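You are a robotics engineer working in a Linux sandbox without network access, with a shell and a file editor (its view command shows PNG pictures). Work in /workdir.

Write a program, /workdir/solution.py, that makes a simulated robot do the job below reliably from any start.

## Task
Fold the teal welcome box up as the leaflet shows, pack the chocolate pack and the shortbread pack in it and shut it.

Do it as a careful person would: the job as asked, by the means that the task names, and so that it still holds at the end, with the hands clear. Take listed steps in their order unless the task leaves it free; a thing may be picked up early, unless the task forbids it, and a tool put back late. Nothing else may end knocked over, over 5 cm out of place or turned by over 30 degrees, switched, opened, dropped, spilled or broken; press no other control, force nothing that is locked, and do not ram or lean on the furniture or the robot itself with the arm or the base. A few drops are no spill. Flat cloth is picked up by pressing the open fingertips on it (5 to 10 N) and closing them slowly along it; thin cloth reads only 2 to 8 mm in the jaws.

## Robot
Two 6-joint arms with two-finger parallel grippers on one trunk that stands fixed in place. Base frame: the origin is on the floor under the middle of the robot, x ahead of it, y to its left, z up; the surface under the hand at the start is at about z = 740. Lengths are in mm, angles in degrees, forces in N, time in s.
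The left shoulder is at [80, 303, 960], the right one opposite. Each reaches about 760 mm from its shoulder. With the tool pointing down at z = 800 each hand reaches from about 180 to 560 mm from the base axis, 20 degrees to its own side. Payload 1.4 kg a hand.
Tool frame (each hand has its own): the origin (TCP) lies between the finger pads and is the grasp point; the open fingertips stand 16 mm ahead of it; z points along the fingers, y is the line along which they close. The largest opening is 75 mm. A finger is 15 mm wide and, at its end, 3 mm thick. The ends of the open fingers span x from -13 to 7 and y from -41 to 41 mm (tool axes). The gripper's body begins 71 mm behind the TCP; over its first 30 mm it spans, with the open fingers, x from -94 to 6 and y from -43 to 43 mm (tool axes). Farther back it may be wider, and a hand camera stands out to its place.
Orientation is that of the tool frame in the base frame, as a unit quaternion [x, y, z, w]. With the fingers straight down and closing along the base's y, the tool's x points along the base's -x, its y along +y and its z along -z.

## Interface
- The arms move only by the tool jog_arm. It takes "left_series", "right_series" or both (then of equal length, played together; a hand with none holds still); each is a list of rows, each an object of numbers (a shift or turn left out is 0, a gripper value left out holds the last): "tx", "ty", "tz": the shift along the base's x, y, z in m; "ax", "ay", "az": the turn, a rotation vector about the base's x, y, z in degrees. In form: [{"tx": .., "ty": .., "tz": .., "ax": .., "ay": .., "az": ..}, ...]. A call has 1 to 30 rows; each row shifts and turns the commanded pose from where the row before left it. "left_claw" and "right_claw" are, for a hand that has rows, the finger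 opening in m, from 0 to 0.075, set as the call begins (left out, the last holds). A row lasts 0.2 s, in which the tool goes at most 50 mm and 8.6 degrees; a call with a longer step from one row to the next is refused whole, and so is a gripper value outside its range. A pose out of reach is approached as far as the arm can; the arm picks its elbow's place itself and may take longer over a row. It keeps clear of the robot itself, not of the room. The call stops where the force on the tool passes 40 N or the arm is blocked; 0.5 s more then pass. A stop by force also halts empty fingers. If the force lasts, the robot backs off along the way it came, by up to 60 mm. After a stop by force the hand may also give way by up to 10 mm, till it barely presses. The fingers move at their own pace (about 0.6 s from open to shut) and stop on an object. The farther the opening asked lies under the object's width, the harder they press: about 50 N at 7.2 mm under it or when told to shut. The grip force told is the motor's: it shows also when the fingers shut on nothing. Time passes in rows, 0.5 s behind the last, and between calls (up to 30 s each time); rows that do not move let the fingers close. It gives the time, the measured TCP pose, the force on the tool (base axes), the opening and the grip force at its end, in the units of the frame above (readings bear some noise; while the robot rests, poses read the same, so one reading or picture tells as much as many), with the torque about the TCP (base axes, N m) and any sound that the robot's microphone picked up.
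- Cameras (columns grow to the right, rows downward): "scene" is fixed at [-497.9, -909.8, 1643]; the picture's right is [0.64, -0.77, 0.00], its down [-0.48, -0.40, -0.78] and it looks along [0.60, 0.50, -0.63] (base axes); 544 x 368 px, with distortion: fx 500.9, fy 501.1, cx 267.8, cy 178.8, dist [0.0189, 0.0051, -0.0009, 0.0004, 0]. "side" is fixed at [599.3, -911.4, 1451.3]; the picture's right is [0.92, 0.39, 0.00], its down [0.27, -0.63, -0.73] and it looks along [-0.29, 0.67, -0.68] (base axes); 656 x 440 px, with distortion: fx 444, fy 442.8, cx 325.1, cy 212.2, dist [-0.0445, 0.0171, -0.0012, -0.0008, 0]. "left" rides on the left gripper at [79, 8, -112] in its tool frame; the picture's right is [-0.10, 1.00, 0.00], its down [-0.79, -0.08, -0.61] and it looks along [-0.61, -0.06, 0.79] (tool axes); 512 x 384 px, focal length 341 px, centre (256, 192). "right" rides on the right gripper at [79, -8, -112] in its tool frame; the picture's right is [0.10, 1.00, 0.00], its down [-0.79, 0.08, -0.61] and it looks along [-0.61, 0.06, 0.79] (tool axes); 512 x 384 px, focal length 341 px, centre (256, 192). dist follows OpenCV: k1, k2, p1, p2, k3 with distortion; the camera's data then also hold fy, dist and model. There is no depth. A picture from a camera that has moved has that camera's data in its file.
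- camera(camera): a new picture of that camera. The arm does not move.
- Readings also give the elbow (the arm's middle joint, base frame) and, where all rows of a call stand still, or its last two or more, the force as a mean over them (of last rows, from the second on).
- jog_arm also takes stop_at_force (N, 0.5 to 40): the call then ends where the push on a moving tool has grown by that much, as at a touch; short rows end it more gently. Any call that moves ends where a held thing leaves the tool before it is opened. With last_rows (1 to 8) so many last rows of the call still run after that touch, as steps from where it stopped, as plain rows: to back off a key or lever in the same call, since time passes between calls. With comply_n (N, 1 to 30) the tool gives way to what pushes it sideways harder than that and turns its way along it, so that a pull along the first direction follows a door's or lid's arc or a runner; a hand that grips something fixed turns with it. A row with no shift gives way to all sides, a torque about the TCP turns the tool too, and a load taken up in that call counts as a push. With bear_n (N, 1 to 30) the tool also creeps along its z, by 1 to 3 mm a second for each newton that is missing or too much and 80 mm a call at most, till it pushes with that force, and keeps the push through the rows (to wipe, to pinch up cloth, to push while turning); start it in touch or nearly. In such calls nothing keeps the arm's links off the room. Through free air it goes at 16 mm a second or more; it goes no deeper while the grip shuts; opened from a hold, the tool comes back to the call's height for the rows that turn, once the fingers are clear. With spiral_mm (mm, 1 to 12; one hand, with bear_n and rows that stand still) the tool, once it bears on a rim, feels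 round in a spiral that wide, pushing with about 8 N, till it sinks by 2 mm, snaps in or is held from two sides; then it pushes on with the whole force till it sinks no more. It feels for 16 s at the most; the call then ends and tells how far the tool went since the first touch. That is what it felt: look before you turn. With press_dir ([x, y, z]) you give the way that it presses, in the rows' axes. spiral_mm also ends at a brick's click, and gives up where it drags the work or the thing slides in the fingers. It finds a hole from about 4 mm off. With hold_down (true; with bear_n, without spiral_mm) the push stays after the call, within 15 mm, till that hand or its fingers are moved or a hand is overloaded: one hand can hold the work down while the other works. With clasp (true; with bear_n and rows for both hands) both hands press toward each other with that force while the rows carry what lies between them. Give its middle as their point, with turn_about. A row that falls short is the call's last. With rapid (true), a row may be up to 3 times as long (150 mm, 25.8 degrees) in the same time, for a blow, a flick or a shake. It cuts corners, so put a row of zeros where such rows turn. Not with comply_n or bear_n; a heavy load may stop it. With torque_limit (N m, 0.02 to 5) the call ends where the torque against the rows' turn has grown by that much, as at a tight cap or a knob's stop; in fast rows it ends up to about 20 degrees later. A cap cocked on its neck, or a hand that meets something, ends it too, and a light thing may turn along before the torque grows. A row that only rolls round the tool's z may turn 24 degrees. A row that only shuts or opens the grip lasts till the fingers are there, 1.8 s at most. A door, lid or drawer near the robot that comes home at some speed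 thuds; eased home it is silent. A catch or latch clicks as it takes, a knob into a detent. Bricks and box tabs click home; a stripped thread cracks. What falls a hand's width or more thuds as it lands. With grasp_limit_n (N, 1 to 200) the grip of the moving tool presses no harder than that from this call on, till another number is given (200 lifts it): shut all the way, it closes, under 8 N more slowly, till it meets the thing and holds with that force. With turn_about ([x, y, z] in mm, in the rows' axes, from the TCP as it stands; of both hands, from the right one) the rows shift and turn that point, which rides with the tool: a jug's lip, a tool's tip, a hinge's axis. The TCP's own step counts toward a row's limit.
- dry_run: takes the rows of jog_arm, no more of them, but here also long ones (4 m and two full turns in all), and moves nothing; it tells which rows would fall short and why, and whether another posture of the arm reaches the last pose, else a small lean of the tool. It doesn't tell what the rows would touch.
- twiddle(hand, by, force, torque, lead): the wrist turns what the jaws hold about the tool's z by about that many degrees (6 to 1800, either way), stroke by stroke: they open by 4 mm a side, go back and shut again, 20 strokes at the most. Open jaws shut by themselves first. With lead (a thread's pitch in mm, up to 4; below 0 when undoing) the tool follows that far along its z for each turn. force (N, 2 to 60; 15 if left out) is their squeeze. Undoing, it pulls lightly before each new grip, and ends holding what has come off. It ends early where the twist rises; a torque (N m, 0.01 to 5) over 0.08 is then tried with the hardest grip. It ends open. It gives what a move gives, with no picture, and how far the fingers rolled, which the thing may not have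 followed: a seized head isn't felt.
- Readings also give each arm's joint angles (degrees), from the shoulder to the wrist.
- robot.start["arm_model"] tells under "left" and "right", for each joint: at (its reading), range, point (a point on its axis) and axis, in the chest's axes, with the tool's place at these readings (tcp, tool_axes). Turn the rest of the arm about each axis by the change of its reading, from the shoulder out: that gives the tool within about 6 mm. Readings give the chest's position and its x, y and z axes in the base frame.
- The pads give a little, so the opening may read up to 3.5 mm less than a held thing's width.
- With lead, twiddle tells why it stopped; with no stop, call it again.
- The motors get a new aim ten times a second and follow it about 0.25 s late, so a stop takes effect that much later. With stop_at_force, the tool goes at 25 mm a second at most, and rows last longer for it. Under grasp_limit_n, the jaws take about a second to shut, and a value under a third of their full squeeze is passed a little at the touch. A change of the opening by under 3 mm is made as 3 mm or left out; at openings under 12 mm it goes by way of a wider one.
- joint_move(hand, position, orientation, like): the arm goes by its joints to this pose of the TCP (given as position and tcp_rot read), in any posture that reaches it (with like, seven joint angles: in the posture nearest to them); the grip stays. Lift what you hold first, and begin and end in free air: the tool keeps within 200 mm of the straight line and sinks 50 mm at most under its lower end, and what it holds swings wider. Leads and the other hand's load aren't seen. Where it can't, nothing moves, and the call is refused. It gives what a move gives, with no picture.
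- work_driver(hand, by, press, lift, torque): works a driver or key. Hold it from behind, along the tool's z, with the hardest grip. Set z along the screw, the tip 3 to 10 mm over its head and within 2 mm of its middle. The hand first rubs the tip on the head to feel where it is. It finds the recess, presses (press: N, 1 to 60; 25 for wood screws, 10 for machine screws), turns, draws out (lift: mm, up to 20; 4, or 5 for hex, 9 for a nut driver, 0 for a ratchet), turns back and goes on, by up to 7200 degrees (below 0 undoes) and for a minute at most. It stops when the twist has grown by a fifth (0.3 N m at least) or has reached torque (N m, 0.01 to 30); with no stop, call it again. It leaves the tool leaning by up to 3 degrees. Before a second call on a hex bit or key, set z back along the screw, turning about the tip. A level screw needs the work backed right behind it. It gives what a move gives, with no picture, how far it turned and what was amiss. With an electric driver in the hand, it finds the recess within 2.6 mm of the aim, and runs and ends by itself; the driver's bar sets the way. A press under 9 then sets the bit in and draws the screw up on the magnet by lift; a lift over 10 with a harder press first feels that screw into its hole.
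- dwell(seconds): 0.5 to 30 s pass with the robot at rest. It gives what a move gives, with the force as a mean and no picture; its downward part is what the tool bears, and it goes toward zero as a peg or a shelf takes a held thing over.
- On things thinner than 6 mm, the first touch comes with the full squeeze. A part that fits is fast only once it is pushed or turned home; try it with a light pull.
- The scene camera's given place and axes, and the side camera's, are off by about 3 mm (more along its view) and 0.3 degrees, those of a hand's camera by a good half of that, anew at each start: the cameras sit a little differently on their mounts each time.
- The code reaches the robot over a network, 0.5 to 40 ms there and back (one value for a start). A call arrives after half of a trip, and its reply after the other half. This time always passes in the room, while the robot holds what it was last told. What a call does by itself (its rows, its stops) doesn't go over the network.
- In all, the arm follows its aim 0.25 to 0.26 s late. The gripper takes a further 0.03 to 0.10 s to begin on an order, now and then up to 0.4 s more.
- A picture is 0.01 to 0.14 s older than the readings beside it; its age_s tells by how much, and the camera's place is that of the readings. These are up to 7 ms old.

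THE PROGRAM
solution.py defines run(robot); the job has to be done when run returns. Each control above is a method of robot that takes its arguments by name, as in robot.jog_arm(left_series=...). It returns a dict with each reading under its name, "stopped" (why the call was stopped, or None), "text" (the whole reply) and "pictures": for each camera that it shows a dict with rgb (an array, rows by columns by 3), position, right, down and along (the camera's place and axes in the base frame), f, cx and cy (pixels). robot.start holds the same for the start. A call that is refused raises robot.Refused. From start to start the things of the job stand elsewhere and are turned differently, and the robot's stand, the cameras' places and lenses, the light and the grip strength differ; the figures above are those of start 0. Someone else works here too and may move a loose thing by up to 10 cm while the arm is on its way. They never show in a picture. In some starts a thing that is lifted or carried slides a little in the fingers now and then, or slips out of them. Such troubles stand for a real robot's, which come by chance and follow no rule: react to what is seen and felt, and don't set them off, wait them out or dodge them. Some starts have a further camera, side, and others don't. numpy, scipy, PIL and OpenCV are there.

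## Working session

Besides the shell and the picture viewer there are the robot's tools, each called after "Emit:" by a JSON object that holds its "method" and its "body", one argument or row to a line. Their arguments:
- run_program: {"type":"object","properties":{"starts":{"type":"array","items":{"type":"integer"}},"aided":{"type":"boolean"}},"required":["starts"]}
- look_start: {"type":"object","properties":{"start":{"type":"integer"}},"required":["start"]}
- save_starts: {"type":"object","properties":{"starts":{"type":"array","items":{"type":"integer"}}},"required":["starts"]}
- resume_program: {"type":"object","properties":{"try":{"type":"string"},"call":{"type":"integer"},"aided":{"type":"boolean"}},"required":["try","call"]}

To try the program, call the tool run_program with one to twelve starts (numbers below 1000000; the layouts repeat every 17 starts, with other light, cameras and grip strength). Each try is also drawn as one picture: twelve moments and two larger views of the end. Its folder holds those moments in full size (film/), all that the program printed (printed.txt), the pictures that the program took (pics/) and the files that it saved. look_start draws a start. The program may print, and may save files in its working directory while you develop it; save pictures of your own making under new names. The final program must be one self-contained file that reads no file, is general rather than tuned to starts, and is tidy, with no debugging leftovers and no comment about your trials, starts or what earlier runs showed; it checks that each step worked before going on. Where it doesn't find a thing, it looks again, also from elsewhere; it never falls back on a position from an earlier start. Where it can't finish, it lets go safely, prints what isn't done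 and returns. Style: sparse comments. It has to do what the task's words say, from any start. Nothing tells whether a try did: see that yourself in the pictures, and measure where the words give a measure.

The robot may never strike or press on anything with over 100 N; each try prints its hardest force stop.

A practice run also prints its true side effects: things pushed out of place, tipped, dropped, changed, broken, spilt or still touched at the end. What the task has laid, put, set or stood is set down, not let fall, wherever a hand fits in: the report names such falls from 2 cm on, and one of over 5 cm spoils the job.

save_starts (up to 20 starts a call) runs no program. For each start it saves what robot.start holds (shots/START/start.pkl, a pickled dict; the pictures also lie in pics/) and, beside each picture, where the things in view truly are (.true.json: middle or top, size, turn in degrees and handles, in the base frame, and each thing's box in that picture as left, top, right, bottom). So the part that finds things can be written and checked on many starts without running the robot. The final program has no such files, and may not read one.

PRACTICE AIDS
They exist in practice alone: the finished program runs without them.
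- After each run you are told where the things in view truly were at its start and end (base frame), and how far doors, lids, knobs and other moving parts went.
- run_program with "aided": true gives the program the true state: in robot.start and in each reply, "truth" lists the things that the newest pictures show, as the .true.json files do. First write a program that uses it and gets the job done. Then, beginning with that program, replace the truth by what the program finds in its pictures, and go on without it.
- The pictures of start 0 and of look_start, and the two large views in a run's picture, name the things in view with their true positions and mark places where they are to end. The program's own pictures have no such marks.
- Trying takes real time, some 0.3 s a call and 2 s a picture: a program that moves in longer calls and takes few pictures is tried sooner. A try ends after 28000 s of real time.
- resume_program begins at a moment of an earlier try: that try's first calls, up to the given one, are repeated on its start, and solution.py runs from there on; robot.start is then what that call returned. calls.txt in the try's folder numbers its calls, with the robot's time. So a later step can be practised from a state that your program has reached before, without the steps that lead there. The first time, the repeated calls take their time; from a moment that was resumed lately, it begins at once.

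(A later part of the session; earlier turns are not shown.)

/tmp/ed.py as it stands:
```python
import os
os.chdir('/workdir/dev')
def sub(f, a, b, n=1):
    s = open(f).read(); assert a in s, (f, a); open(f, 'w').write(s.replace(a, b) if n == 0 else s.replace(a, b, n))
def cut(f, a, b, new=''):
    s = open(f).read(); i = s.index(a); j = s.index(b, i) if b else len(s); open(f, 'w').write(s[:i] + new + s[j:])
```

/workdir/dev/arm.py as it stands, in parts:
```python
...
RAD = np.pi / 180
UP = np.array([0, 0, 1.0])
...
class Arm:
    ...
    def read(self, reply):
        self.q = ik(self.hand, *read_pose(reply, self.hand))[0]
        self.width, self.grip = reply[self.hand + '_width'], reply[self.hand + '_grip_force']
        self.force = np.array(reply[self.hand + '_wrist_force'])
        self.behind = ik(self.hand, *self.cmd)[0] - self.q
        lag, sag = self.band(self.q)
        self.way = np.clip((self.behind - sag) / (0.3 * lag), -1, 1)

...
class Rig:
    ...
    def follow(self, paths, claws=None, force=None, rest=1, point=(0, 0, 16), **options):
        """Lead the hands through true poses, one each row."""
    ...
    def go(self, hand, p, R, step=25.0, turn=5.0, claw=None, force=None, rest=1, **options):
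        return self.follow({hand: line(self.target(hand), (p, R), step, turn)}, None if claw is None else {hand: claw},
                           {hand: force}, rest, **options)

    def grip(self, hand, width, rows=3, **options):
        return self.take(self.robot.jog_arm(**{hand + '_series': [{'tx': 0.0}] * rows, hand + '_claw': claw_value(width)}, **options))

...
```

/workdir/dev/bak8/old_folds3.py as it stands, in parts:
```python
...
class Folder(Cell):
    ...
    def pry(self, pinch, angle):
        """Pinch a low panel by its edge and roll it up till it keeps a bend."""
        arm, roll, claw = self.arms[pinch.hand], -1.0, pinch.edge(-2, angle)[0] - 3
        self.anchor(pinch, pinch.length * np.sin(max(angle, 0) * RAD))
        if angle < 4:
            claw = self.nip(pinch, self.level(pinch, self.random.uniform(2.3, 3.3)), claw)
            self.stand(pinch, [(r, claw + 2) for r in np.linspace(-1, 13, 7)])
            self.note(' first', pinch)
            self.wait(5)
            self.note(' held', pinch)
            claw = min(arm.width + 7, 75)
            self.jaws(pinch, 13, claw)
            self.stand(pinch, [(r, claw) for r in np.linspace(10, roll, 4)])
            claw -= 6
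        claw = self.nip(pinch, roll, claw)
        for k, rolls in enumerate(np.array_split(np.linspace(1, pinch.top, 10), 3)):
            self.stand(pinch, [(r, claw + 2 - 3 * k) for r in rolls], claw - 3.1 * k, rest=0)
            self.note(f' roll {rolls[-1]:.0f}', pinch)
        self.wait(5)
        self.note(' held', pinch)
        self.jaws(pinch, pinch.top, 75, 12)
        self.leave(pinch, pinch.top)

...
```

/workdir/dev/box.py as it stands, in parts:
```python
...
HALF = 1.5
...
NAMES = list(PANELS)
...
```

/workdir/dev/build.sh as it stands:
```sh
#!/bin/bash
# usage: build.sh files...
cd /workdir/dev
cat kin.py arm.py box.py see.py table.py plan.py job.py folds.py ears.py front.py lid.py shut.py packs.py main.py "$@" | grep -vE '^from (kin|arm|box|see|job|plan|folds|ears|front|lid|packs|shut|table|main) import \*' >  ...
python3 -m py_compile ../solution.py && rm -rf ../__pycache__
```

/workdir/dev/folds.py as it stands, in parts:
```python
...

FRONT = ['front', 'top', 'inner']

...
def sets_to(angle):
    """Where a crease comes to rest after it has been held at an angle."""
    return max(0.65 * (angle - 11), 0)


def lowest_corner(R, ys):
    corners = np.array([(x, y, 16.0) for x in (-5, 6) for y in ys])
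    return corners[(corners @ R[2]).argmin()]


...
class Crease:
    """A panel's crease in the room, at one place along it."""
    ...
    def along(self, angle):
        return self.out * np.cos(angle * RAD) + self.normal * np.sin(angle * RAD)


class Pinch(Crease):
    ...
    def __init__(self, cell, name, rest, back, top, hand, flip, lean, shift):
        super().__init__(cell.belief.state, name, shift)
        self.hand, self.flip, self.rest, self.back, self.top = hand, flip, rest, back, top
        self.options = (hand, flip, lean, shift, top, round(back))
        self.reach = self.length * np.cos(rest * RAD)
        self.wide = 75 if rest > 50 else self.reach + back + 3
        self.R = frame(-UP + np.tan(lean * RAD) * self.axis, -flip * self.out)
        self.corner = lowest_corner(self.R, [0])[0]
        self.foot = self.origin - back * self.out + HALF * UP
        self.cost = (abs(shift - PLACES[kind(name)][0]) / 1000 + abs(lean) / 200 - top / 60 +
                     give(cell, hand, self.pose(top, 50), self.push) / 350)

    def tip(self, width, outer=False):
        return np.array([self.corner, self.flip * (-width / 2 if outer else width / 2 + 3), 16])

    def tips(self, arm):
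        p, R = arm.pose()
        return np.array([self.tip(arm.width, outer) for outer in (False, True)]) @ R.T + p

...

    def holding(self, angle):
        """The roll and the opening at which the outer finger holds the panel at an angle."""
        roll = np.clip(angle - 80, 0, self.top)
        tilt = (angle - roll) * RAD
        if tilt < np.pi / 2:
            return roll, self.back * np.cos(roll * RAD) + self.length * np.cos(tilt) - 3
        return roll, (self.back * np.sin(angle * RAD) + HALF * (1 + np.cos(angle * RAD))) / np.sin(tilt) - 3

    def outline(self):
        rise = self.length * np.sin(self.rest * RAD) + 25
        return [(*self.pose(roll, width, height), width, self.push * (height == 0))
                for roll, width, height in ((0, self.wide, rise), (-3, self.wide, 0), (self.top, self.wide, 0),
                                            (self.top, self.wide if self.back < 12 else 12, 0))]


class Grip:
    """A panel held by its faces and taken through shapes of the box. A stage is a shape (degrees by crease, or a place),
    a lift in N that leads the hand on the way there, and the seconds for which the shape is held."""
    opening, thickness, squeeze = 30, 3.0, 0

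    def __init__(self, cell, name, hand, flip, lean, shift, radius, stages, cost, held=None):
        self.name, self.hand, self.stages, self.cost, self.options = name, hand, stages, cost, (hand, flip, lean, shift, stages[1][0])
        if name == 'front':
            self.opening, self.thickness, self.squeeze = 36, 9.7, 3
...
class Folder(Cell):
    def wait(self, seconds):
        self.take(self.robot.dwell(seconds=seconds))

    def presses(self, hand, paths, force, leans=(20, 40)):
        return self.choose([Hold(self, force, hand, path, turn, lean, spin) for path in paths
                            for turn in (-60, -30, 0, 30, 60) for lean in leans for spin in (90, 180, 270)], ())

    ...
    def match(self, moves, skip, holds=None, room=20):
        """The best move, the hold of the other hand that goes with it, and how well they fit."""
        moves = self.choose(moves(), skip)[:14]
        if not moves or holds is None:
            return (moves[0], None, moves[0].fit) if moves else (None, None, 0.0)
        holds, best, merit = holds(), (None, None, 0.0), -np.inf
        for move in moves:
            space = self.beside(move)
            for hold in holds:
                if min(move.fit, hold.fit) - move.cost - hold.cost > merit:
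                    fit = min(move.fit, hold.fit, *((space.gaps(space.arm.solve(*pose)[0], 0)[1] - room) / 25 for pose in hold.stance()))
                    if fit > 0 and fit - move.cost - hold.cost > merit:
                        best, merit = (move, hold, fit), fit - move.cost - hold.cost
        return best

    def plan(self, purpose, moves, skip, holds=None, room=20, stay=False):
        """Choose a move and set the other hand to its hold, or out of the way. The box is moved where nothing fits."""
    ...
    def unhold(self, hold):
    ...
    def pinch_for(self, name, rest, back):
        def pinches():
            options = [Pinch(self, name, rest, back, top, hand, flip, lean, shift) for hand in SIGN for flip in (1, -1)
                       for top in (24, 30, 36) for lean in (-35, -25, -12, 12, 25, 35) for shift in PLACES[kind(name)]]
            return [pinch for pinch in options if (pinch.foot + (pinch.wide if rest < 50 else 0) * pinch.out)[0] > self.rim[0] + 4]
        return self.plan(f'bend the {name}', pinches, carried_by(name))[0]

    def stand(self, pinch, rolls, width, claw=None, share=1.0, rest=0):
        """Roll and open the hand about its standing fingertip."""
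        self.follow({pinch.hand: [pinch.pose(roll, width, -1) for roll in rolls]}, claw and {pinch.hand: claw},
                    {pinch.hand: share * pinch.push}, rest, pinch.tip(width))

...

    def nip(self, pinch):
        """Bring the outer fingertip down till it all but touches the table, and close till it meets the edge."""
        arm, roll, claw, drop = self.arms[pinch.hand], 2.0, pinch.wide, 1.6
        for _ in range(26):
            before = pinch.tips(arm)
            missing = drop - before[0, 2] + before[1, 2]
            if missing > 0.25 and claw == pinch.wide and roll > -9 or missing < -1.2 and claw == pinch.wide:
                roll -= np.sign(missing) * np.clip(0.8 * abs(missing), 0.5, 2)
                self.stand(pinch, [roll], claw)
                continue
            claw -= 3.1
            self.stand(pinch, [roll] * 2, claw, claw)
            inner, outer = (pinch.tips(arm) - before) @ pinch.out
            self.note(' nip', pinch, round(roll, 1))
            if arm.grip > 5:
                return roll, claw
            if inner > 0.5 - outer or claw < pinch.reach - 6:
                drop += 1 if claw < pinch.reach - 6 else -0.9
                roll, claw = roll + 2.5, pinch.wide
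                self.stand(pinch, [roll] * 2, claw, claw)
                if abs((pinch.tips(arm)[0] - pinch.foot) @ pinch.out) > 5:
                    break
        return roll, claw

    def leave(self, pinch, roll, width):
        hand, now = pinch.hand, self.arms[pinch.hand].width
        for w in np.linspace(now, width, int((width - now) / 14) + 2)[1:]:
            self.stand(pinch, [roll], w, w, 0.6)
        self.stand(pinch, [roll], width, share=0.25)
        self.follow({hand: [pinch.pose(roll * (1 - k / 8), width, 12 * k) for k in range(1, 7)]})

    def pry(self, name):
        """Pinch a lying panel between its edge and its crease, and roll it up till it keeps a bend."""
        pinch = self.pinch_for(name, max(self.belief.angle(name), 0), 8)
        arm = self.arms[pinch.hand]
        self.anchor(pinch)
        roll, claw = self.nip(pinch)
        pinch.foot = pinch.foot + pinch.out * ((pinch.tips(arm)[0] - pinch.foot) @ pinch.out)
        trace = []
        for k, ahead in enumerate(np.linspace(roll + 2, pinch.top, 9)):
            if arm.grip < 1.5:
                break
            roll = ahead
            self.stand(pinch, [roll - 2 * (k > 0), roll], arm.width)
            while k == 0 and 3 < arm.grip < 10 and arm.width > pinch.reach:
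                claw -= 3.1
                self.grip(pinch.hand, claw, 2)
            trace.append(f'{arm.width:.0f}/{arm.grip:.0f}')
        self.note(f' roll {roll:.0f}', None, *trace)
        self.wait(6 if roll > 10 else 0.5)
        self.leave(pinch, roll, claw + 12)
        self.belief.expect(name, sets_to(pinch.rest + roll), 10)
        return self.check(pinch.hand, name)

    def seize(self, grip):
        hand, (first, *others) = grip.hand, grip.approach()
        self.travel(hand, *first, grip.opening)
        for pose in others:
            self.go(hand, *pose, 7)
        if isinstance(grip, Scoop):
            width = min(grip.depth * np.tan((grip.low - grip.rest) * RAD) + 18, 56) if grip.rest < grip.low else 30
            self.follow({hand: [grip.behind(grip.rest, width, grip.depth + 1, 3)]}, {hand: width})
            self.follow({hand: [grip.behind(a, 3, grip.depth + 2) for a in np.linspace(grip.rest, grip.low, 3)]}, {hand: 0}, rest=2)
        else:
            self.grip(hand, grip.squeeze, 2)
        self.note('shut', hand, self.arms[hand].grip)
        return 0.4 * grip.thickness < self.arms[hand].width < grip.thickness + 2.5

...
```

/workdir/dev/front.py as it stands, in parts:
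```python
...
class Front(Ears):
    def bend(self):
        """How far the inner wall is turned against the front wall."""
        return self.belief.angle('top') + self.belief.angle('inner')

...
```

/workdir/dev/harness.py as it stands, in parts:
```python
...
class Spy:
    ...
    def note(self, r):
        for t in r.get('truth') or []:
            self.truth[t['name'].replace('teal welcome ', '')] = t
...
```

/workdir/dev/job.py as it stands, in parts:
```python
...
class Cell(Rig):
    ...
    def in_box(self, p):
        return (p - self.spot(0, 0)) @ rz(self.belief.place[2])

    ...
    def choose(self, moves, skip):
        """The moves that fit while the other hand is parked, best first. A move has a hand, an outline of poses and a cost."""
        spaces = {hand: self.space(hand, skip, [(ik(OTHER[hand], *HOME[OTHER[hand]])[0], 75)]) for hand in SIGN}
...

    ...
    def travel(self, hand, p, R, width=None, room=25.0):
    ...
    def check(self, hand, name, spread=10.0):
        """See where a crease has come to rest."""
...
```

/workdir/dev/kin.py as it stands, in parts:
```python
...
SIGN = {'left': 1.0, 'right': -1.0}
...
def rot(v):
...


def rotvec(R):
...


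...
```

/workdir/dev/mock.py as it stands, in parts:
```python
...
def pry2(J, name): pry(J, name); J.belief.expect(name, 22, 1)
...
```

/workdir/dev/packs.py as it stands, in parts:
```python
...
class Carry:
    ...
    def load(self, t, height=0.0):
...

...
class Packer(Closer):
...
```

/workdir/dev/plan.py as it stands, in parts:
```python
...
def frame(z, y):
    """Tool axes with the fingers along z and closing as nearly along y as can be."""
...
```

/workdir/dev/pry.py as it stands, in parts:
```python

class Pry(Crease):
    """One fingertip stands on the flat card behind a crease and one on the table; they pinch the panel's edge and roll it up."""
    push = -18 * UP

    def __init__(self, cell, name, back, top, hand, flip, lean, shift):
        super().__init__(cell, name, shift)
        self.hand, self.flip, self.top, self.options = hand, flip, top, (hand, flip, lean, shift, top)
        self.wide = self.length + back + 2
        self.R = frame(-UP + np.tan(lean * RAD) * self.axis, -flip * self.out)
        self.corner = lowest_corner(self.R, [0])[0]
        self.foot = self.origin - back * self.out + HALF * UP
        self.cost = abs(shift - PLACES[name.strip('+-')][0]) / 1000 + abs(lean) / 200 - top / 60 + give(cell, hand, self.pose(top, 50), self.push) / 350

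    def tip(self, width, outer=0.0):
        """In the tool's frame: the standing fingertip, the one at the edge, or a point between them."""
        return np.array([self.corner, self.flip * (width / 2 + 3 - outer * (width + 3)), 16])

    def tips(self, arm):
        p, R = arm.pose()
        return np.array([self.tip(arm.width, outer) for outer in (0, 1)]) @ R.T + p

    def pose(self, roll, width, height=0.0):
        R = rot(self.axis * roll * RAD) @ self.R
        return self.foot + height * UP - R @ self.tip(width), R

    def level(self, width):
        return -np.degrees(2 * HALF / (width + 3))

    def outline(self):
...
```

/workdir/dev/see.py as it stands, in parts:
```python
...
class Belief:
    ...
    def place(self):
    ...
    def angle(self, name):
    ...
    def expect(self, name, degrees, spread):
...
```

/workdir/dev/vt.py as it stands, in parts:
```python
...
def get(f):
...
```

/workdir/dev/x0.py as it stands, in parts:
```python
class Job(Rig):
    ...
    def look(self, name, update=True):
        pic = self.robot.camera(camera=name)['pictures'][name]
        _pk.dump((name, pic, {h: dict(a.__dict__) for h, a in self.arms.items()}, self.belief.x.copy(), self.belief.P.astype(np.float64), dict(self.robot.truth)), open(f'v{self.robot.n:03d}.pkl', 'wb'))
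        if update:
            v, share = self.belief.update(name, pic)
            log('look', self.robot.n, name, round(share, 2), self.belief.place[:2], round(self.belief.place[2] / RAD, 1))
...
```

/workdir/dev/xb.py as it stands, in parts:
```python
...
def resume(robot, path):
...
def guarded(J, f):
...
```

```bash
cd /workdir/dev; for a in "4 119 136" "11 160 175" "13 201 225" "2 244 262"; do set -- $a; echo == $1; ./G 069_start$1 110 '^look' | awk -v a=$2 -v b=$3 '$1>=a && $1<=b'; done; cat old_folds3.py | grep -n '"""' | cut -c1-170 | head -20
```

```text
== 4
119 bend the side- ('right', 1, -25, 0, 36, 8) None 1 372,-21 y-179 
129 nip in -9.6 -2.2 out 50.2 -4.8 w 56.8 g 0.0 F 24 -1.8 372,-21 y-179 
130 nip in -10.6 -2.0 out 46.3 -4.6 w 53.9 g 0.1 F 25 -1.8 372,-21 y-179 
131 nip in -10.8 -2.1 out 44.1 -4.6 w 51.9 g 5.2 F 24 -1.8 372,-21 y-179 
136 roll 14 50/11 50/10 50/9 47/0 372,-21 y-179 
== 11
160 bend the side+ ('right', -1, 25, 0, 36, 8) None 1 428,-19 y-180 
174 nip in 4.9 -1.5 out 64.7 -2.5 w 56.9 g 0.1 F 23 -6.7 425,-20 y-179 
175 roll -4 427,-20 y-180 
== 13
201 bend the side+ ('right', -1, 25, 0, 36, 8) None 1 427,-17 y-180 
213 nip in 0.8 -3.4 out 60.7 -4.9 w 56.9 g 2.2 F 24 -5.1 425,-18 y-180 bear-=-1
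214 nip in 3.0 -3.5 out 61.0 -4.8 w 55.0 g 5.1 F 23 -5.1 424,-18 y-180 
225 roll 36 49/9 49/8 49/7 49/6 48/6 48/5 48/3 48/2 48/1 423,-18 y-180 side+=39
== 2
244 bend the side+ ('right', -1, 25, 0, 36, 8) None 1 427,-17 y180 
254 nip in -1.1 -2.9 out 59.8 -4.4 w 58.0 g 2.0 F 18 -4.1 427,-17 y180 
255 nip in -1.5 -2.8 out 55.7 -4.4 w 54.2 g 1.8 F 20 -4.1 426,-17 y180 
256 nip in -1.2 -2.8 out 53.9 -4.2 w 52.1 g 5.0 F 21 -4.1 425,-17 y180 
257 nip in 0.4 -2.7 out 53.6 -3.8 w 50.2 g 11.0 F 19 -4.1 425,-17 y180 
262 roll 17 50/11 50/9 50/8 50/8 48/0 425,-17 y180 
15:    """Where a crease comes to rest after it has been held at an angle."""
34:    """How far the arm yields to a push."""
40:    """Shut fingers pressing the card on the table."""
57:    """One finger stands on the flat card behind a crease while the other draws the panel up and over."""
75:        """Where the readings put the inner and the outer fingertip: out from the crease, and up."""
85:        """The opening at which the finger meets the panel's edge, and how far behind the tip it does."""
91:        """The opening at which the fingertip holds the panel at an angle past upright."""
100:    """A panel held by its faces and turned about its crease, between the angles low and high."""
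125:        """How deep the edge of a low panel can lie between the fingers."""
130:        """The open hand with its outer finger behind the edge of a low panel."""
140:    """Both open fingertips pressing on the card and taking it along."""
183:        """The best move together with the other hand's hold on one of the spots."""
219:        """Roll and open the hand about its standing fingertip."""
232:        """Roll till the outer fingertip is this much lower than the inner one. Returns the roll that does it."""
244:        """Change the opening in steps, the hand moving so that the standing finger stays."""
255:        """Close in steps till the outer finger presses on the panel's edge."""
265:        """Pinch a low panel by its edge and roll it up till it keeps a bend."""
309:        """Take a panel that rests at this angle by its faces. It rights itself between the closing fingers."""
334:        """See where a crease has come to rest."""
```

```bash
cd /workdir/dev; for s in 2 4 7 11 13 8; do echo $s: $(ls ../runs/069_start$s | grep ck_ | sed 's/ck_//; s/.pkl//' | sort -n | head -48 | tr '\n' ' '); done
cat > /tmp/e.py <<'E'
exec(open('/tmp/ed.py').read())
sub('folds.py', 'class Grip:', '''class Pry(Crease):
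    """One pad pushes against a lying panel's cut edge, and takes it up by friction."""
    wide, top = 66.0, 58.0

    def __init__(self, cell, name, hand, flip, lean, shift):
        super().__init__(cell.belief.state, name, shift)
        self.hand, self.options = hand, (hand, flip, lean, shift)
        self.R = rot(-self.axis * 7 * RAD) @ frame(-UP + np.tan(lean * RAD) * self.axis, -flip * self.out)
        self.tip = np.array([lowest_corner(self.R, [0])[0] * bool(lean), -flip * self.wide / 2, 16])
        self.cost = abs(lean) / 100 + abs(shift) / 200

    def pose(self, angle, gap=0.0, height=0.0, force=0.0, lift=0.0):
        R = rot(self.axis * 0.4 * angle * RAD) @ self.R
        edge = self.origin + self.length * self.along(angle) - self.along(angle + 90)
        return edge + gap * self.out + height * UP - R @ self.tip, R, lift * self.along(angle + 90) - force * self.along(angle)

    def outline(self, shared=False):
        return [(p, R, self.wide, push) for p, R, push in (self.pose(0, 10, 40), self.pose(0, 10), self.pose(0, force=13), self.pose(self.top, force=9))]


class Grip:''')
sub('folds.py', '    def pry(self, name):', '''    def pry2(self, name, F=13, P=20):
        """Hold the blank down, and lift a lying panel by its edge till it keeps a bend."""
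        crease = Crease(self.belief.state, name, 0)
        pry, hold = self.plan(f'bend the {name}', lambda: [
            Pry(self, name, hand, flip, lean, 0) for hand in SIGN for flip in (1, -1) for lean in range(-30, 31, 15)], NAMES,
            lambda: [hold for hand in SIGN for hold in self.presses(hand, [[crease.origin - far * crease.out + HALF * UP] for far in (90, 130, 165)], P)])
        hand, arm = pry.hand, self.arms[pry.hand]

        def tell(tag):
            p, R = arm.pose()
            t = p + R @ pry.tip - pry.origin
            self.note(tag, None, f'r {np.hypot(t @ pry.out, t[2]):.1f} out {t @ pry.out:.1f} z {t[2]:.1f} tilt {np.degrees(rotvec(R @ pry.R.T)) @ pry.axis:.1f} w {arm.width} g {arm.grip} F {arm.force @ pry.out:.0f} {arm.force[2]:.0f}')
        self.travel(hand, *pry.pose(0, 10, 30)[:2], pry.wide)
        self.go(hand, *pry.pose(0, 10, -1)[:2], 8)
        tell('down')
        self.follow({hand: [pry.pose(0, gap, -1, force, -4) for gap, force in ((10, 0), (7, 1), (4, 2), (1, 2), (0, 3))]}, point=pry.tip)
        tell('edge')
        shares = (0.4, 0.6, 0.8, 1)
        self.follow({hand: [pry.pose(0, 0, -1, F * share, -4) for share in shares],
                     hold.hand: [(hold.p - UP, hold.R, hold.push + 0.4 * F * share * pry.out) for share in shares]})
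        tell('push')
        for angles in ((0, 4), (8, 12), (16, 20), (25, 30), (35, 40), (46, 52, 58)):
            self.follow({hand: [pry.pose(angle, 0, 0, np.interp(angle, (15, 58), (F, 9)), 1) for angle in angles]}, point=pry.tip, rest=0)
            tell(f'up {angles[-1]}')
        self.wait(7)
        tell('held')
        self.follow({hand: [pry.pose(58, 0, 0, 6), pry.pose(50, 0, 0, 3), pry.pose(42), pry.pose(36, 10, 5), pry.pose(36, 14, 25), pry.pose(36, 14, 50)],
                     hold.hand: [(hold.p - UP, hold.R, hold.push)]})
        self.unhold(hold)
        self.belief.expect(name, sets_to(pry.top), 10)
        return self.check(hand, name)

    def pry(self, name):''')
sub('folds.py', '''            for hold in holds:
                if min(move.fit''', '''            for hold in holds:
                if hold.hand != move.hand and min(move.fit''')
E
python3 /tmp/e.py
cat > x22.py <<'E'
def run(robot):
    J = resume(robot, CK)
    guarded(J, lambda: J.pry2(NAME))
E
cat > X <<'E'
#!/bin/bash
# usage: X checkpoint 'python statements using J'
cd /workdir/dev
cat > xx.py <<F
def run(robot):
    J = resume(robot, '$1')
    def f():
        $2
    guarded(J, f)
F
./build.sh harness.py xb.py xx.py
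E
chmod +x X; ./X 069_start4/ck_142.pkl "J.pry2('side-')"; python3 mock.py; cat /tmp/mock/log.txt | cut -c1-150 | head -4
```

```text
2: cal 134 173 197 224 236 268 290 314 346 371 415 463 487 513 545 570 595 627 652 676 706 730 754 786 810 834 862 885 910 936 968 993 1023 1046 1077 1101 1116 1131 1147 1170 1191 1215 1250 1270 1286 1303 1315
4: cal 142 162 182 201 221 241 263 285 309 331 351 373 395 420 444 465 486 509 530 550 573 596 626 638 683 703 726 750 772 795 819 842 866 890 912 937 968 992 1016 1040 1064 1095 1116 1140 1187 1214 1238
7: cal 173 261 317 372 414 440 462 484 512 537 560 593 606 640 664 679 694 709 732 753 775 812 829 845 889 903 921 956 971 983 1000 1012 1024 1041 1053 1070 1084 1096 1108 1120 1134 1148 1160 1172 1186 1202 1221
11: cal 138 152 181 206 228 259 280 306 326 366 388 410 432 455 485 509 536 548 579 603 618 633 648 669 690 712 752 767 802 819 835 849 865 885 906 922 936 950 971 990 1004 1020 1037 1049 1068 1088 1109
13: cal 155 179 193 231 265 288 305 320 335 358 379 401
8: cal 139 166 181 225 276 293 323 347 362 377 392 413 435
None mock calls 16 sim 26 real 1
142 bend the side-  ('left', -1, 30, 0) ('right', 30, 40, 270) 0.04 T 372,-21 y-179 
147 down  r 60.8 out 60.8 z -0.4 tilt 0.1 w 66.0 g 9 F 0 20 T 372,-21 y-179 
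148 edge  r 51.6 out 51.6 z -0.2 tilt 0.3 w 66.0 g 9 F 0 20 T 372,-21 y-179 
149 push  r 51.6 out 51.6 z -0.2 tilt 0.3 w 66.0 g 9 F 0 20 T 372,-21 y-179 
```

```bash
cd /workdir/dev; cat off.py; cat > /tmp/r4.py <<'E'
import sys; sys.path.insert(0,'/workdir/dev')
from packs import *
import pickle
np.set_printoptions(precision=2, suppress=True)
class R: pass
r=R(); r.start=pickle.load(open('/workdir/shots/4/start.pkl','rb'))
J=Packer(r); J.rim=np.array([160,350.])
for name,xs in (('side-',(330,368,400)),('side+',(400,428,460))):
  for x in xs:
    J.belief.place[:]=[x,-20,np.pi]; J.belief.expect('side-', 80 if name=='side+' else 0, 1)
    c=Crease(J.belief.state,name,0)
    moves=lambda: [Pry(J,name,hand,flip,lean,shift) for hand in SIGN for flip in (1,-1) for lean in range(-45,46,15) for shift in (0,)]
    holds=lambda: [h for hand in SIGN for h in J.presses(hand,[[c.origin-far*c.out+HALF*UP] for far in (90,130,165)],20,(20,35,50))]
    print(name,x,[(m.options,round(m.fit,2)) for m in J.choose(moves(),NAMES)])
    m,h,fit=J.match(moves,NAMES,holds)
    print('   ', m and (m.options,h.options,J.in_box(h.p+h.R@h.tip),round(fit,2),round(m.fit,2),round(h.fit,2)))
E
python3 /tmp/r4.py | sed 's/np.float64//g'
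```

```text
# offline access to a checkpoint
import os, runpy, numpy as np
os.environ['MOCK'] = '1'; os.makedirs('/tmp/mock', exist_ok=True); os.chdir('/tmp/mock')
G = runpy.run_path('/workdir/solution.py'); G = G['run'].__globals__; globals().update({k: v for k, v in G.items() if not k.startswith('__')})
class R0:
    start = {}; Refused = Exception
    def adopt(s, j): pass
def ck(path, cls=None): return load(cls or Folder, R0(), '/workdir/runs/' + path)
def marks(J, moves, skip, beside=None, n=6):
    out = []
    for m in moves:
        other = J.arms[OTHER[m.hand]]
        poses = beside.outline() if beside else [(*HOME[other.hand], 75)]
        S = J.space(m.hand, skip, [(other.solve(*p[:2])[0], p[2]) for p in poses]); S.marks = np.full(4, -9.)
        f = S.rate(m.outline()); out.append((f - m.cost, m.options, round(f, 2), round(m.cost, 2), np.round(S.marks, 2).tolist()))
    for o in sorted(out, key=lambda o: -o[0])[:n]: print(*o[1:])
side- 330 [(('left', -1, 30, 0), 1), (('right', 1, -30, 0), 1), (('right', 1, -15, 0), (0.71)), (('left', -1, 45, 0), (0.93)), (('right', 1, -45, 0), (0.93))]
    (('left', -1, 45, 0), ('right', 30, 50, 270), array([-1.5, -0. ,  3. ]), (0.14), (0.93), (0.56))
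side- 368 [(('right', 1, -30, 0), (0.79)), (('left', -1, 45, 0), (0.93)), (('right', 1, -45, 0), (0.93)), (('left', -1, 30, 0), (0.19))]
    (('right', 1, -45, 0), ('left', -30, 50, 90), array([38.5,  0. ,  3. ]), (0.93), (0.93), (0.93))
side- 400 [(('right', 1, -45, 0), (0.83)), (('left', -1, 45, 0), (0.43))]
    (('right', 1, -45, 0), ('left', -30, 50, 90), array([73.5, -0. ,  3. ]), (0.83), (0.83), (0.84))
side+ 400 [(('right', -1, 0, 0), 1), (('left', 1, -15, 0), 1), (('right', -1, 15, 0), 1), (('left', 1, 0, 0), (0.76)), (('left', 1, -30, 0), 1), (('right', -1, 30, 0), 1), (('left', 1, -45, 0), (0.93)), (('right', -1, 45, 0), (0.93)), (('right', -1, -15, 0), (0.03))]
    (('left', 1, -45, 0), ('right', 60, 35, 180), array([-38.5,   0. ,   3. ]), (0.13), (0.93), (0.13))
side+ 428 [(('left', 1, -15, 0), 1), (('right', -1, 15, 0), 1), (('right', -1, 0, 0), (0.82)), (('left', 1, -30, 0), 1), (('right', -1, 30, 0), 1), (('left', 1, -45, 0), (0.93)), (('right', -1, 45, 0), (0.93)), (('left', 1, 0, 0), (0.37))]
    (('left', 1, -45, 0), ('right', 60, 35, 180), array([-38.5,   0. ,   3. ]), (0.15), (0.93), (0.19))
side+ 460 [(('right', -1, 15, 0), 1), (('left', 1, -15, 0), (0.98)), (('left', 1, -30, 0), 1), (('right', -1, 30, 0), 1), (('left', 1, -45, 0), (0.93)), (('right', -1, 45, 0), (0.93)), (('right', -1, 0, 0), (0.38))]
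    (('left', 1, -45, 0), ('right', 60, 35, 180), array([-38.5,  -0. ,   3. ]), (0.11), (0.93), (0.28))
```

```bash
cd /workdir/dev; cat > /tmp/e.py <<'E'
exec(open('/tmp/ed.py').read())
cut('folds.py', 'class Pry(Crease):', 'class Grip:')
cut('folds.py', '    def pry2(self', '    def seize', '''    def pry(self, name):
        """Pinch a lying panel between its edge and its crease, and roll it up till it keeps a bend."""
        pinch = self.pinch_for(name, max(self.belief.angle(name), 0), 20)
        hand, arm, claw = pinch.hand, self.arms[pinch.hand], pinch.wide
        self.travel(hand, *pinch.edgewise(-8, claw, 9, pinch.rise), claw)
        self.go(hand, *pinch.edgewise(-8, claw, 9, -1), 8)
        self.note(' down', pinch)
        self.follow({hand: [pinch.edgewise(-8, claw, gap, -1) for gap in (9, 6, 3, 0, -3, -5)]}, force={hand: -4 * UP - 2 * pinch.out},
                    point=pinch.tip(claw, True))
        self.note(' edge', pinch)
        pinch.origin = pinch.origin + pinch.out * ((pinch.tips(arm)[1] - pinch.origin) @ pinch.out - pinch.reach)
        for roll, share, load in ((-5, 0.3, 0.5), (-4, 0.55, 0.8), (-3, 0.8, 1), (-3, 1, 1), (0, 1, 1)):
            point = pinch.tip(claw, True) + share * (pinch.tip(claw) - pinch.tip(claw, True))
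            self.follow({hand: [pinch.edgewise(roll, claw, 0, -1)] * 2}, force={hand: load * pinch.push - INWARD * pinch.out}, rest=0, point=point)
            if arm.grip < 11 and share > 0.4:
                claw -= 3.1
                self.grip(hand, claw, 1)
            self.note(f' load {share}', pinch)
        pinch.foot = pinch.foot + pinch.out * ((pinch.tips(arm)[0] - pinch.foot) @ pinch.out)
        trace = []
        for ahead in np.linspace(3, pinch.top, 10):
            if arm.grip < 1.5:
                break
            roll = ahead
            self.stand(pinch, [roll - 2, roll], arm.width)
            trace.append(f'{arm.width:.0f}/{arm.grip:.0f}/{self.robot.angles().get(name, 0):.0f}')
            if 1.5 < arm.grip < 6 and arm.width > pinch.reach:
                claw -= 3.1
                self.grip(hand, claw, 1)
        self.note(f' roll {roll:.0f}', pinch, *trace)
        self.wait(6 if roll > 10 else 0.5)
        self.leave(pinch, roll, claw + 12)
        self.belief.expect(name, sets_to(pinch.rest + roll), 10)
        return self.check(hand, name)

''')
cut('folds.py', '    def nip(self', '    def leave')
sub('folds.py', '    def holding(self', '''    def edgewise(self, roll, width, gap, height):
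        """The outer fingertip on the table at the panel's edge."""
        R = rot(self.axis * roll * RAD) @ self.R
        return self.origin + (self.reach + gap) * self.out + (height - HALF) * UP - R @ self.tip(width, True), R

    def holding(self''')
sub('folds.py', '''        rise = self.length * np.sin(self.rest * RAD) + 25
''', '')
sub('folds.py', '((0, self.wide, rise),', '((0, self.wide, self.rise),')
sub('folds.py', "        self.wide = 75 if rest > 50", "        self.rise = self.length * np.sin(self.rest * RAD) + 25\n        self.wide = 75 if rest > 50")
sub('folds.py', "self.wide if self.back < 12 else 12", "self.wide - 15 if self.rest < 50 else 12")
sub('folds.py', "FRONT = [", "INWARD = 2\nFRONT = [")
sub('folds.py', "if hold.hand != move.hand and min(", "if min(")
E
python3 /tmp/e.py; ./X 069_start4/ck_142.pkl "J.pry('side-')"; python3 mock.py; cat /tmp/mock/log.txt | cut -c1-150 | head -12
```

```text
None mock calls 26 sim 20 real 1
142 bend the side-  ('right', 1, -12, 35, 36, 20) None 1 T 372,-21 y-179 
144  down in -15.5 9.1 out 58.9 -1.3 w 72.2 g 9 F 20 T 372,-21 y-179 
145  edge in -28.6 8.8 out 45.9 -1.3 w 72.2 g 9 F 20 T 372,-21 y-179 
146  load 0.3 in -24.0 5.0 out 50.9 -1.2 w 72.2 g 9 F 20 T 372,-21 y-179 
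148  load 0.55 in -22.9 3.6 out 49.0 -1.2 w 69.10000000000001 g 9 F 20 T 372,-21 y-179 
150  load 0.8 in -20.5 2.3 out 48.4 -1.3 w 66.00000000000001 g 9 F 20 T 372,-21 y-179 
152  load 1 in -17.3 2.1 out 48.5 -1.3 w 62.90000000000001 g 9 F 20 T 372,-21 y-179 
154  load 1 in -14.4 -1.4 out 48.4 -1.4 w 59.80000000000001 g 9 F 20 T 372,-21 y-179 
164  roll 36 in -12.8 1.9 out 37.9 39.0 w 59.80000000000001 g 9 F 20 60/9/0 60/9/0 60/9/0 60/9/0 60/9/0 60/9/0 60/9/0 60/9/0 60/9/0 60/9/0 T 372,-21 y
cpu 1 calls 168 time 20.200000000000003
```

Emit:
{"method": "resume_program", "body": {
  "try": "069_start4",
  "call": 142,
  "aided": true
}}

```text
start 4: the program ran to its end; ended at 296 s after 24 calls; force stops 0; side effects: none; picture: runs/070_start4/film.png
truly, at the start (base frame, mm): teal welcome box middle [427.0, -196.0, 741.0], turned -169.0 degrees; chocolate pack middle [655.0, 51.0, 749.0], turned -86.0 degrees; teal welcome box inside top [427.0, -198.0, 743.0], turned -169.0 degrees; shortbread pack middle [401.0, 183.0, 750.0], turned -120.0 degrees; teal welcome box right side middle [313.0, -218.0, 741.0], turned to 0.0 degrees (shut 90.0, open 0.0); teal welcome box right back ear middle [332.0, -322.0, 741.0], turned to 0.0 degrees (shut 90.0, open 0.0); teal welcome box right front ear middle [293.0, -112.0, 741.0], turned to -0.0 degrees (shut 90.0, open 0.0); teal welcome box back wall middle [446.0, -301.0, 741.0], turned to -0.0 degrees (shut 90.0, open 0.0); teal welcome box front wall middle [407.0, -92.0, 741.0], turned to -0.0 degrees (shut 90.0, open 0.0); teal welcome box wall top middle [402.0, -65.0, 741.0], turned to -0.0 degrees (shut 90.0, open 0.0); teal welcome box inner wall middle [397.0, -38.0, 741.0], turned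 to 0.0 degrees (shut 90.0, open 0.0); teal welcome box right lid wing middle [361.0, -423.0, 741.0], turned to 0.0 degrees (shut 90.0, open 0.0); teal welcome box left side middle [541.0, -175.0, 741.0], turned to 0.0 degrees (shut 90.0, open 0.0); teal welcome box lid middle [465.0, -400.0, 741.0], turned to 0.0 degrees (shut 90.0, open 0.0); teal welcome box left back ear middle [560.0, -279.0, 741.0], turned to 0.0 degrees (shut 90.0, open 0.0); teal welcome box left front ear middle [521.0, -70.0, 741.0], turned to -0.0 degrees (shut 90.0, open 0.0)
truly, at the end (base frame, mm): teal welcome box middle [375.0, -21.0, 741.0], turned -179.0 degrees; chocolate pack middle [488.0, 335.0, 749.0], turned 0.0 degrees; teal welcome box inside top [375.0, -22.0, 743.0], turned -179.0 degrees; shortbread pack middle [346.0, 335.0, 750.0], turned 180.0 degrees; teal welcome box left back ear middle [492.0, -125.0, 744.0], turned to 0.4 degrees (shut 90.0, open 0.0); teal welcome box back wall middle [376.0, -127.0, 742.0], turned to 0.1 degrees (shut 90.0, open 0.0); teal welcome box left side middle [491.0, -19.0, 744.0], turned to 5.5 degrees (shut 90.0, open 0.0); teal welcome box left lid wing middle [483.0, -230.0, 742.0], turned to 0.3 degrees (shut 90.0, open 0.0); teal welcome box lid middle [377.0, -228.0, 742.0], turned to -0.2 degrees (shut 90.0, open 0.0); teal welcome box right back ear middle [260.0, -128.0, 742.0], turned to 0.2 degrees (shut 90.0, open 0.0); teal welcome box right lid wing middle [271.0, -232.0, 742.0], turned to 0.1 degrees (shut 90.0, open 0.0); teal welcome box right side middle [258.0, -22.0, 742.0], turned to 0.3 degrees (shut 90.0, open 0.0); teal welcome box left front ear middle [489.0, 88.0, 744.0], turned to 0.1 degrees (shut 90.0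, open 0.0); teal welcome box front wall middle [373.0, 86.0, 742.0], turned to 0.1 degrees (shut 90.0, open 0.0); teal welcome box lid flap middle [378.0, -324.0, 742.0], turned to 0.2 degrees (shut 90.0, open 0.0); teal welcome box wall top middle [373.0, 113.0, 742.0], turned to 1.1 degrees (shut 90.0, open 0.0)
truly, parts that move: teal welcome box right side turns from 90 (shut) to 0 (open) degrees: 0 at the start, 0 to 0.3 on the way, 0.3 at the end; teal welcome box right back ear turns from 90 (shut) to 0 (open) degrees: 0 at the start, 0 to 0.2 on the way, 0.2 at the end; teal welcome box right front ear turns from 90 (shut) to 0 (open) degrees: -0 at the start, -0 to 0.1 on the way, 0.1 at the end; teal welcome box back wall turns from 90 (shut) to 0 (open) degrees: -0 at the start, -0.1 to 0.2 on the way, 0.1 at the end; teal welcome box front wall turns from 90 (shut) to 0 (open) degrees: -0 at the start, -0.1 to 0.1 on the way, 0.1 at the end; teal welcome box wall top turns from 90 (shut) to 0 (open) degrees: -0 at the start, -0 to 1.4 on the way, 1.1 at the end; teal welcome box inner wall turns from 90 (shut) to 0 (open) degrees: 0 at the start, 0 to 0.1 on the way, 0 at the end; teal welcome box right lid wing turns from 90 (shut) to 0 (open) degrees: 0 at the start, 0 to 0.1 on the way, 0.1 at the end
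```

```bash
cd /workdir/dev; ./G 070_start4 220
```

```text
142 bend the side- ('right', 1, -12, 35, 36, 20) None 1 372,-21 y-179 
144 down in -17.7 11.7 out 56.4 0.8 w 71.9 g 0.1 F 6 372,-21 y-179 
145 edge in -20.5 8.2 out 54.3 -0.2 w 72.2 g 0.1 F 10 372,-21 y-179 
146 load 0.3 in -24.8 4.7 out 49.9 -1.8 w 71.9 g 0.1 F 15 372,-21 y-179 
148 load 0.55 in -23.4 -0.7 out 48.2 -4.7 w 68.7 g 0.0 F 19 372,-21 y-179 
150 load 0.8 in -22.6 -2.2 out 46.2 -5.2 w 65.8 g 1.8 F 24 373,-21 y-179 
152 load 1 in -18.4 -0.2 out 47.4 -3.1 w 62.9 g 2.6 F 21 374,-21 y-179 
154 load 1 in -21.4 -2.5 out 44.2 -3.3 w 62.6 g 14.0 F 24 374,-21 y-179 side-=3
160 roll 18 in -21.8 -2.7 out 34.3 14.3 w 55.7 g 0.0 F 24 62/13/7 62/12/12 62/10/16 61/8/20 61/6/25 375,-21 y-179 side-=6
 seen side- 5 true 6 in 2
cpu 2 calls 166 time 296.2
```

```bash
cd /workdir/dev; cat > /tmp/e.py <<'E'
exec(open('/tmp/ed.py').read())
cut('folds.py', '''        trace = []
        for ahead in np.linspace(3''', '''        self.wait(6 if roll''', '''        width, back = arm.width, (pinch.origin - pinch.foot) @ pinch.out
        for rolls in ((3, 7, 11, 15, 19), (22, 25, 28), (30, 33, 36)):
            self.stand(pinch, rolls, width)
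            roll = rolls[-1]
            self.note(f' roll {roll:.0f}', pinch, back)
            if arm.grip < 1:
                break
''')
E
python3 /tmp/e.py; ./X 069_start4/ck_142.pkl "J.pry('side-')"
```

```text
(no output)
```

Emit:
{"method": "resume_program", "body": {
  "try": "069_start4",
  "call": 142,
  "aided": true
}}

```text
start 4: the program ran to its end; ended at 295 s after 20 calls; force stops 0; side effects: none; picture: runs/071_start4/film.png
truly, at the start (base frame, mm): teal welcome box middle [427.0, -196.0, 741.0], turned -169.0 degrees; chocolate pack middle [655.0, 51.0, 749.0], turned -86.0 degrees; teal welcome box inside top [427.0, -198.0, 743.0], turned -169.0 degrees; shortbread pack middle [401.0, 183.0, 750.0], turned -120.0 degrees; teal welcome box right side middle [313.0, -218.0, 741.0], turned to 0.0 degrees (shut 90.0, open 0.0); teal welcome box right back ear middle [332.0, -322.0, 741.0], turned to 0.0 degrees (shut 90.0, open 0.0); teal welcome box right front ear middle [293.0, -112.0, 741.0], turned to -0.0 degrees (shut 90.0, open 0.0); teal welcome box back wall middle [446.0, -301.0, 741.0], turned to -0.0 degrees (shut 90.0, open 0.0); teal welcome box front wall middle [407.0, -92.0, 741.0], turned to -0.0 degrees (shut 90.0, open 0.0); teal welcome box wall top middle [402.0, -65.0, 741.0], turned to -0.0 degrees (shut 90.0, open 0.0); teal welcome box inner wall middle [397.0, -38.0, 741.0], turned to 0.0 degrees (shut 90.0, open 0.0); teal welcome box right lid wing middle [361.0, -423.0, 741.0], turned to 0.0 degrees (shut 90.0, open 0.0); teal welcome box left side middle [541.0, -175.0, 741.0], turned to 0.0 degrees (shut 90.0, open 0.0); teal welcome box lid middle [465.0, -400.0, 741.0], turned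 to 0.0 degrees (shut 90.0, open 0.0); teal welcome box left back ear middle [560.0, -279.0, 741.0], turned to 0.0 degrees (shut 90.0, open 0.0); teal welcome box left front ear middle [521.0, -70.0, 741.0], turned to -0.0 degrees (shut 90.0, open 0.0)
truly, at the end (base frame, mm): teal welcome box middle [374.0, -21.0, 741.0], turned -179.0 degrees; chocolate pack middle [488.0, 335.0, 749.0], turned 0.0 degrees; teal welcome box inside top [374.0, -22.0, 743.0], turned -179.0 degrees; shortbread pack middle [346.0, 335.0, 750.0], turned 180.0 degrees; teal welcome box left side middle [490.0, -19.0, 744.0], turned to 6.2 degrees (shut 90.0, open 0.0); teal welcome box left front ear middle [488.0, 88.0, 744.0], turned to 0.1 degrees (shut 90.0, open 0.0); teal welcome box front wall middle [372.0, 86.0, 742.0], turned to 0.1 degrees (shut 90.0, open 0.0); teal welcome box wall top middle [372.0, 113.0, 742.0], turned to 1.1 degrees (shut 90.0, open 0.0); teal welcome box inner wall middle [372.0, 141.0, 742.0], turned to 0.0 degrees (shut 90.0, open 0.0); teal welcome box left back ear middle [491.0, -125.0, 744.0], turned to 0.4 degrees (shut 90.0, open 0.0); teal welcome box back wall middle [375.0, -127.0, 742.0], turned to 0.1 degrees (shut 90.0, open 0.0); teal welcome box right side middle [258.0, -22.0, 742.0], turned to 0.3 degrees (shut 90.0, open 0.0); teal welcome box right front ear middle [256.0, 85.0, 742.0], turned to 0.1 degrees (shut 90.0, open 0.0); teal welcome box right back ear middle [259.0, -128.0, 742.0], turned to 0.2 degrees (shut 90.0, open 0.0); teal welcome box left lid wing middle [482.0, -230.0, 742.0], turned to 0.3 degrees (shut 90.0, open 0.0); teal welcome box lid middle [376.0, -228.0, 742.0], turned to -0.1 degrees (shut 90.0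, open 0.0)
truly, parts that move: teal welcome box right side turns from 90 (shut) to 0 (open) degrees: 0 at the start, 0 to 0.3 on the way, 0.3 at the end; teal welcome box right back ear turns from 90 (shut) to 0 (open) degrees: 0 at the start, 0 to 0.2 on the way, 0.2 at the end; teal welcome box right front ear turns from 90 (shut) to 0 (open) degrees: -0 at the start, -0 to 0.1 on the way, 0.1 at the end; teal welcome box back wall turns from 90 (shut) to 0 (open) degrees: -0 at the start, -0 to 0.2 on the way, 0.1 at the end; teal welcome box front wall turns from 90 (shut) to 0 (open) degrees: -0 at the start, -0 to 0.1 on the way, 0.1 at the end; teal welcome box wall top turns from 90 (shut) to 0 (open) degrees: -0 at the start, -0 to 1.2 on the way, 1.1 at the end; teal welcome box inner wall turns from 90 (shut) to 0 (open) degrees: 0 at the start, 0 to 0 on the way, 0 at the end; teal welcome box right lid wing turns from 90 (shut) to 0 (open) degrees: 0 at the start, 0 to 0.1 on the way, 0.1 at the end
```

```bash
cd /workdir/dev; ./G 071_start4 220
```

```text
142 bend the side- ('right', 1, -12, 35, 36, 20) None 1 372,-21 y-179 
144 down in -16.9 11.4 out 57.2 0.7 w 71.9 g 0.0 F 5 372,-21 y-179 
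145 edge in -20.3 7.7 out 54.5 -0.0 w 72.2 g 0.2 F 10 372,-21 y-179 
146 load 0.3 in -24.9 4.9 out 49.7 -1.7 w 71.9 g 0.0 F 15 372,-21 y-179 
148 load 0.55 in -23.5 -0.5 out 48.0 -4.8 w 68.7 g 0.2 F 20 372,-21 y-179 
150 load 0.8 in -22.6 -1.9 out 46.1 -5.1 w 65.8 g 1.9 F 24 373,-21 y-179 
152 load 1 in -19.2 -0.4 out 47.0 -3.4 w 63.2 g 3.1 F 21 374,-21 y-179 
154 load 1 in -21.8 -2.5 out 43.5 -3.6 w 62.3 g 13.9 F 26 374,-21 y-179 side-=2
155 roll 19 in -24.0 -3.0 out 36.6 16.5 w 60.6 g 2.5 F 25 21.8 374,-21 y-179 side-=20
156 roll 28 in -25.5 -3.3 out 29.7 24.7 w 58.9 g 0.0 F 23 21.8 374,-21 y-179 side-=6
 seen side- 6 true 6 in 2
cpu 2 calls 162 time 294.9
```

```bash
cd /workdir/dev; grep -l grasp_limit *.py | tr '\n' ' '; cat > /tmp/e.py <<'E'
exec(open('/tmp/ed.py').read())
cut('folds.py', '''        width, back = arm.width''', '''        self.wait(6 if roll''', '''        width, back = arm.width, (pinch.origin - pinch.foot) @ pinch.out
        for rolls in ((3, 7, 11, 15, 19), (22, 25, 28), (30, 33, 36)):
            self.follow({hand: [pinch.pose(roll, width, -1) for roll in rolls]}, {hand: 0}, {hand: pinch.push}, 0, pinch.tip(width), grasp_limit_n=10)
            roll = rolls[-1]
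            self.note(f' roll {roll:.0f}', pinch, back)
            if arm.width < pinch.reach - 4:
                break
''')
sub('folds.py', '''        self.leave(pinch, roll, claw + 12)
''', '''        self.note(' held', pinch)
        self.grip(hand, arm.width + 6, 1, grasp_limit_n=200)
        self.leave(pinch, roll, arm.width + 10)
''')
E
python3 /tmp/e.py; ./X 069_start4/ck_142.pkl "J.pry('side-')"
```

```text
old_folds.py x4.py 
```

Emit:
{"method": "resume_program", "body": {
  "try": "069_start4",
  "call": 142,
  "aided": true
}}

```text
start 4: the program ran to its end; ended at 293 s after 20 calls; force stops 0; side effects: none; picture: runs/072_start4/film.png
truly, at the start (base frame, mm): teal welcome box middle [427.0, -196.0, 741.0], turned -169.0 degrees; chocolate pack middle [655.0, 51.0, 749.0], turned -86.0 degrees; teal welcome box inside top [427.0, -198.0, 743.0], turned -169.0 degrees; shortbread pack middle [401.0, 183.0, 750.0], turned -120.0 degrees; teal welcome box right side middle [313.0, -218.0, 741.0], turned to 0.0 degrees (shut 90.0, open 0.0); teal welcome box right back ear middle [332.0, -322.0, 741.0], turned to 0.0 degrees (shut 90.0, open 0.0); teal welcome box right front ear middle [293.0, -112.0, 741.0], turned to -0.0 degrees (shut 90.0, open 0.0); teal welcome box back wall middle [446.0, -301.0, 741.0], turned to -0.0 degrees (shut 90.0, open 0.0); teal welcome box front wall middle [407.0, -92.0, 741.0], turned to -0.0 degrees (shut 90.0, open 0.0); teal welcome box wall top middle [402.0, -65.0, 741.0], turned to -0.0 degrees (shut 90.0, open 0.0); teal welcome box inner wall middle [397.0, -38.0, 741.0], turned to 0.0 degrees (shut 90.0, open 0.0); teal welcome box right lid wing middle [361.0, -423.0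, 741.0], turned to 0.0 degrees (shut 90.0, open 0.0); teal welcome box left side middle [541.0, -175.0, 741.0], turned to 0.0 degrees (shut 90.0, open 0.0); teal welcome box lid middle [465.0, -400.0, 741.0], turned to 0.0 degrees (shut 90.0, open 0.0); teal welcome box left back ear middle [560.0, -279.0, 741.0], turned to 0.0 degrees (shut 90.0, open 0.0); teal welcome box left front ear middle [521.0, -70.0, 741.0], turned to -0.0 degrees (shut 90.0, open 0.0)
truly, at the end (base frame, mm): teal welcome box middle [381.0, -21.0, 742.0], turned -179.0 degrees; chocolate pack middle [488.0, 335.0, 749.0], turned 0.0 degrees; teal welcome box inside top [381.0, -23.0, 743.0], turned -179.0 degrees; shortbread pack middle [346.0, 335.0, 750.0], turned 180.0 degrees; teal welcome box left back ear middle [498.0, -125.0, 742.0], turned to 0.4 degrees (shut 90.0, open 0.0); teal welcome box back wall middle [382.0, -127.0, 742.0], turned to -0.0 degrees (shut 90.0, open 0.0); teal welcome box left side middle [497.0, -20.0, 742.0], turned to 0.2 degrees (shut 90.0, open 0.0); teal welcome box left lid wing middle [489.0, -230.0, 742.0], turned to 0.3 degrees (shut 90.0, open 0.0); teal welcome box lid middle [383.0, -228.0, 741.0], turned to 0.0 degrees (shut 90.0, open 0.0); teal welcome box right back ear middle [266.0, -128.0, 742.0], turned to 0.2 degrees (shut 90.0, open 0.0); teal welcome box right lid wing middle [277.0, -232.0, 742.0], turned to 0.1 degrees (shut 90.0, open 0.0); teal welcome box right side middle [265.0, -22.0, 742.0], turned to 0.3 degrees (shut 90.0, open 0.0); teal welcome box front wall middle [380.0, 85.0, 742.0], turned to 0.1 degrees (shut 90.0, open 0.0); teal welcome box left front ear middle [496.0, 88.0, 742.0], turned to 0.1 degrees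 (shut 90.0, open 0.0); teal welcome box lid flap middle [384.0, -325.0, 742.0], turned to 0.2 degrees (shut 90.0, open 0.0); teal welcome box wall top middle [380.0, 113.0, 742.0], turned to 1.0 degrees (shut 90.0, open 0.0)
truly, parts that move: teal welcome box right side turns from 90 (shut) to 0 (open) degrees: 0 at the start, 0 to 0.3 on the way, 0.3 at the end; teal welcome box right back ear turns from 90 (shut) to 0 (open) degrees: 0 at the start, 0 to 0.2 on the way, 0.2 at the end; teal welcome box right front ear turns from 90 (shut) to 0 (open) degrees: -0 at the start, -0 to 0.1 on the way, 0.1 at the end; teal welcome box back wall turns from 90 (shut) to 0 (open) degrees: -0 at the start, -0 to 0.2 on the way, -0 at the end; teal welcome box front wall turns from 90 (shut) to 0 (open) degrees: -0 at the start, -0 to 0.1 on the way, 0.1 at the end; teal welcome box wall top turns from 90 (shut) to 0 (open) degrees: -0 at the start, -0 to 1.2 on the way, 1 at the end; teal welcome box inner wall turns from 90 (shut) to 0 (open) degrees: 0 at the start, 0 to 0 on the way, 0 at the end; teal welcome box right lid wing turns from 90 (shut) to 0 (open) degrees: 0 at the start, 0 to 0.1 on the way, 0.1 at the end
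```

```bash
cd /workdir/dev; ./G 072_start4 220 | tail -9
```

```text
146 load 0.3 in -24.9 5.2 out 49.7 -1.8 w 71.9 g 0.0 F 16 372,-21 y-179 
148 load 0.55 in -24.1 -0.7 out 47.5 -4.8 w 68.7 g 0.2 F 20 372,-21 y-179 
150 load 0.8 in -22.9 -1.8 out 46.5 -5.1 w 66.4 g 4.2 F 24 373,-21 y-179 
152 load 1 in -19.0 -0.6 out 47.5 -3.6 w 63.5 g 2.4 F 21 374,-21 y-179 
154 load 1 in -21.3 -2.7 out 43.8 -3.8 w 62.1 g 10.7 F 25 374,-21 y-179 
155 roll 19 in -21.3 -2.9 out 15.7 8.4 w 35.7 g 0.0 F 22 21.2 376,-21 y-179 
156 held in -12.7 -1.3 out -9.8 -0.4 w 0.0 g 0.0 F 24 382,-21 y-180 
 seen side- 0 true 0 in 2
cpu 2 calls 162 time 293.4
```

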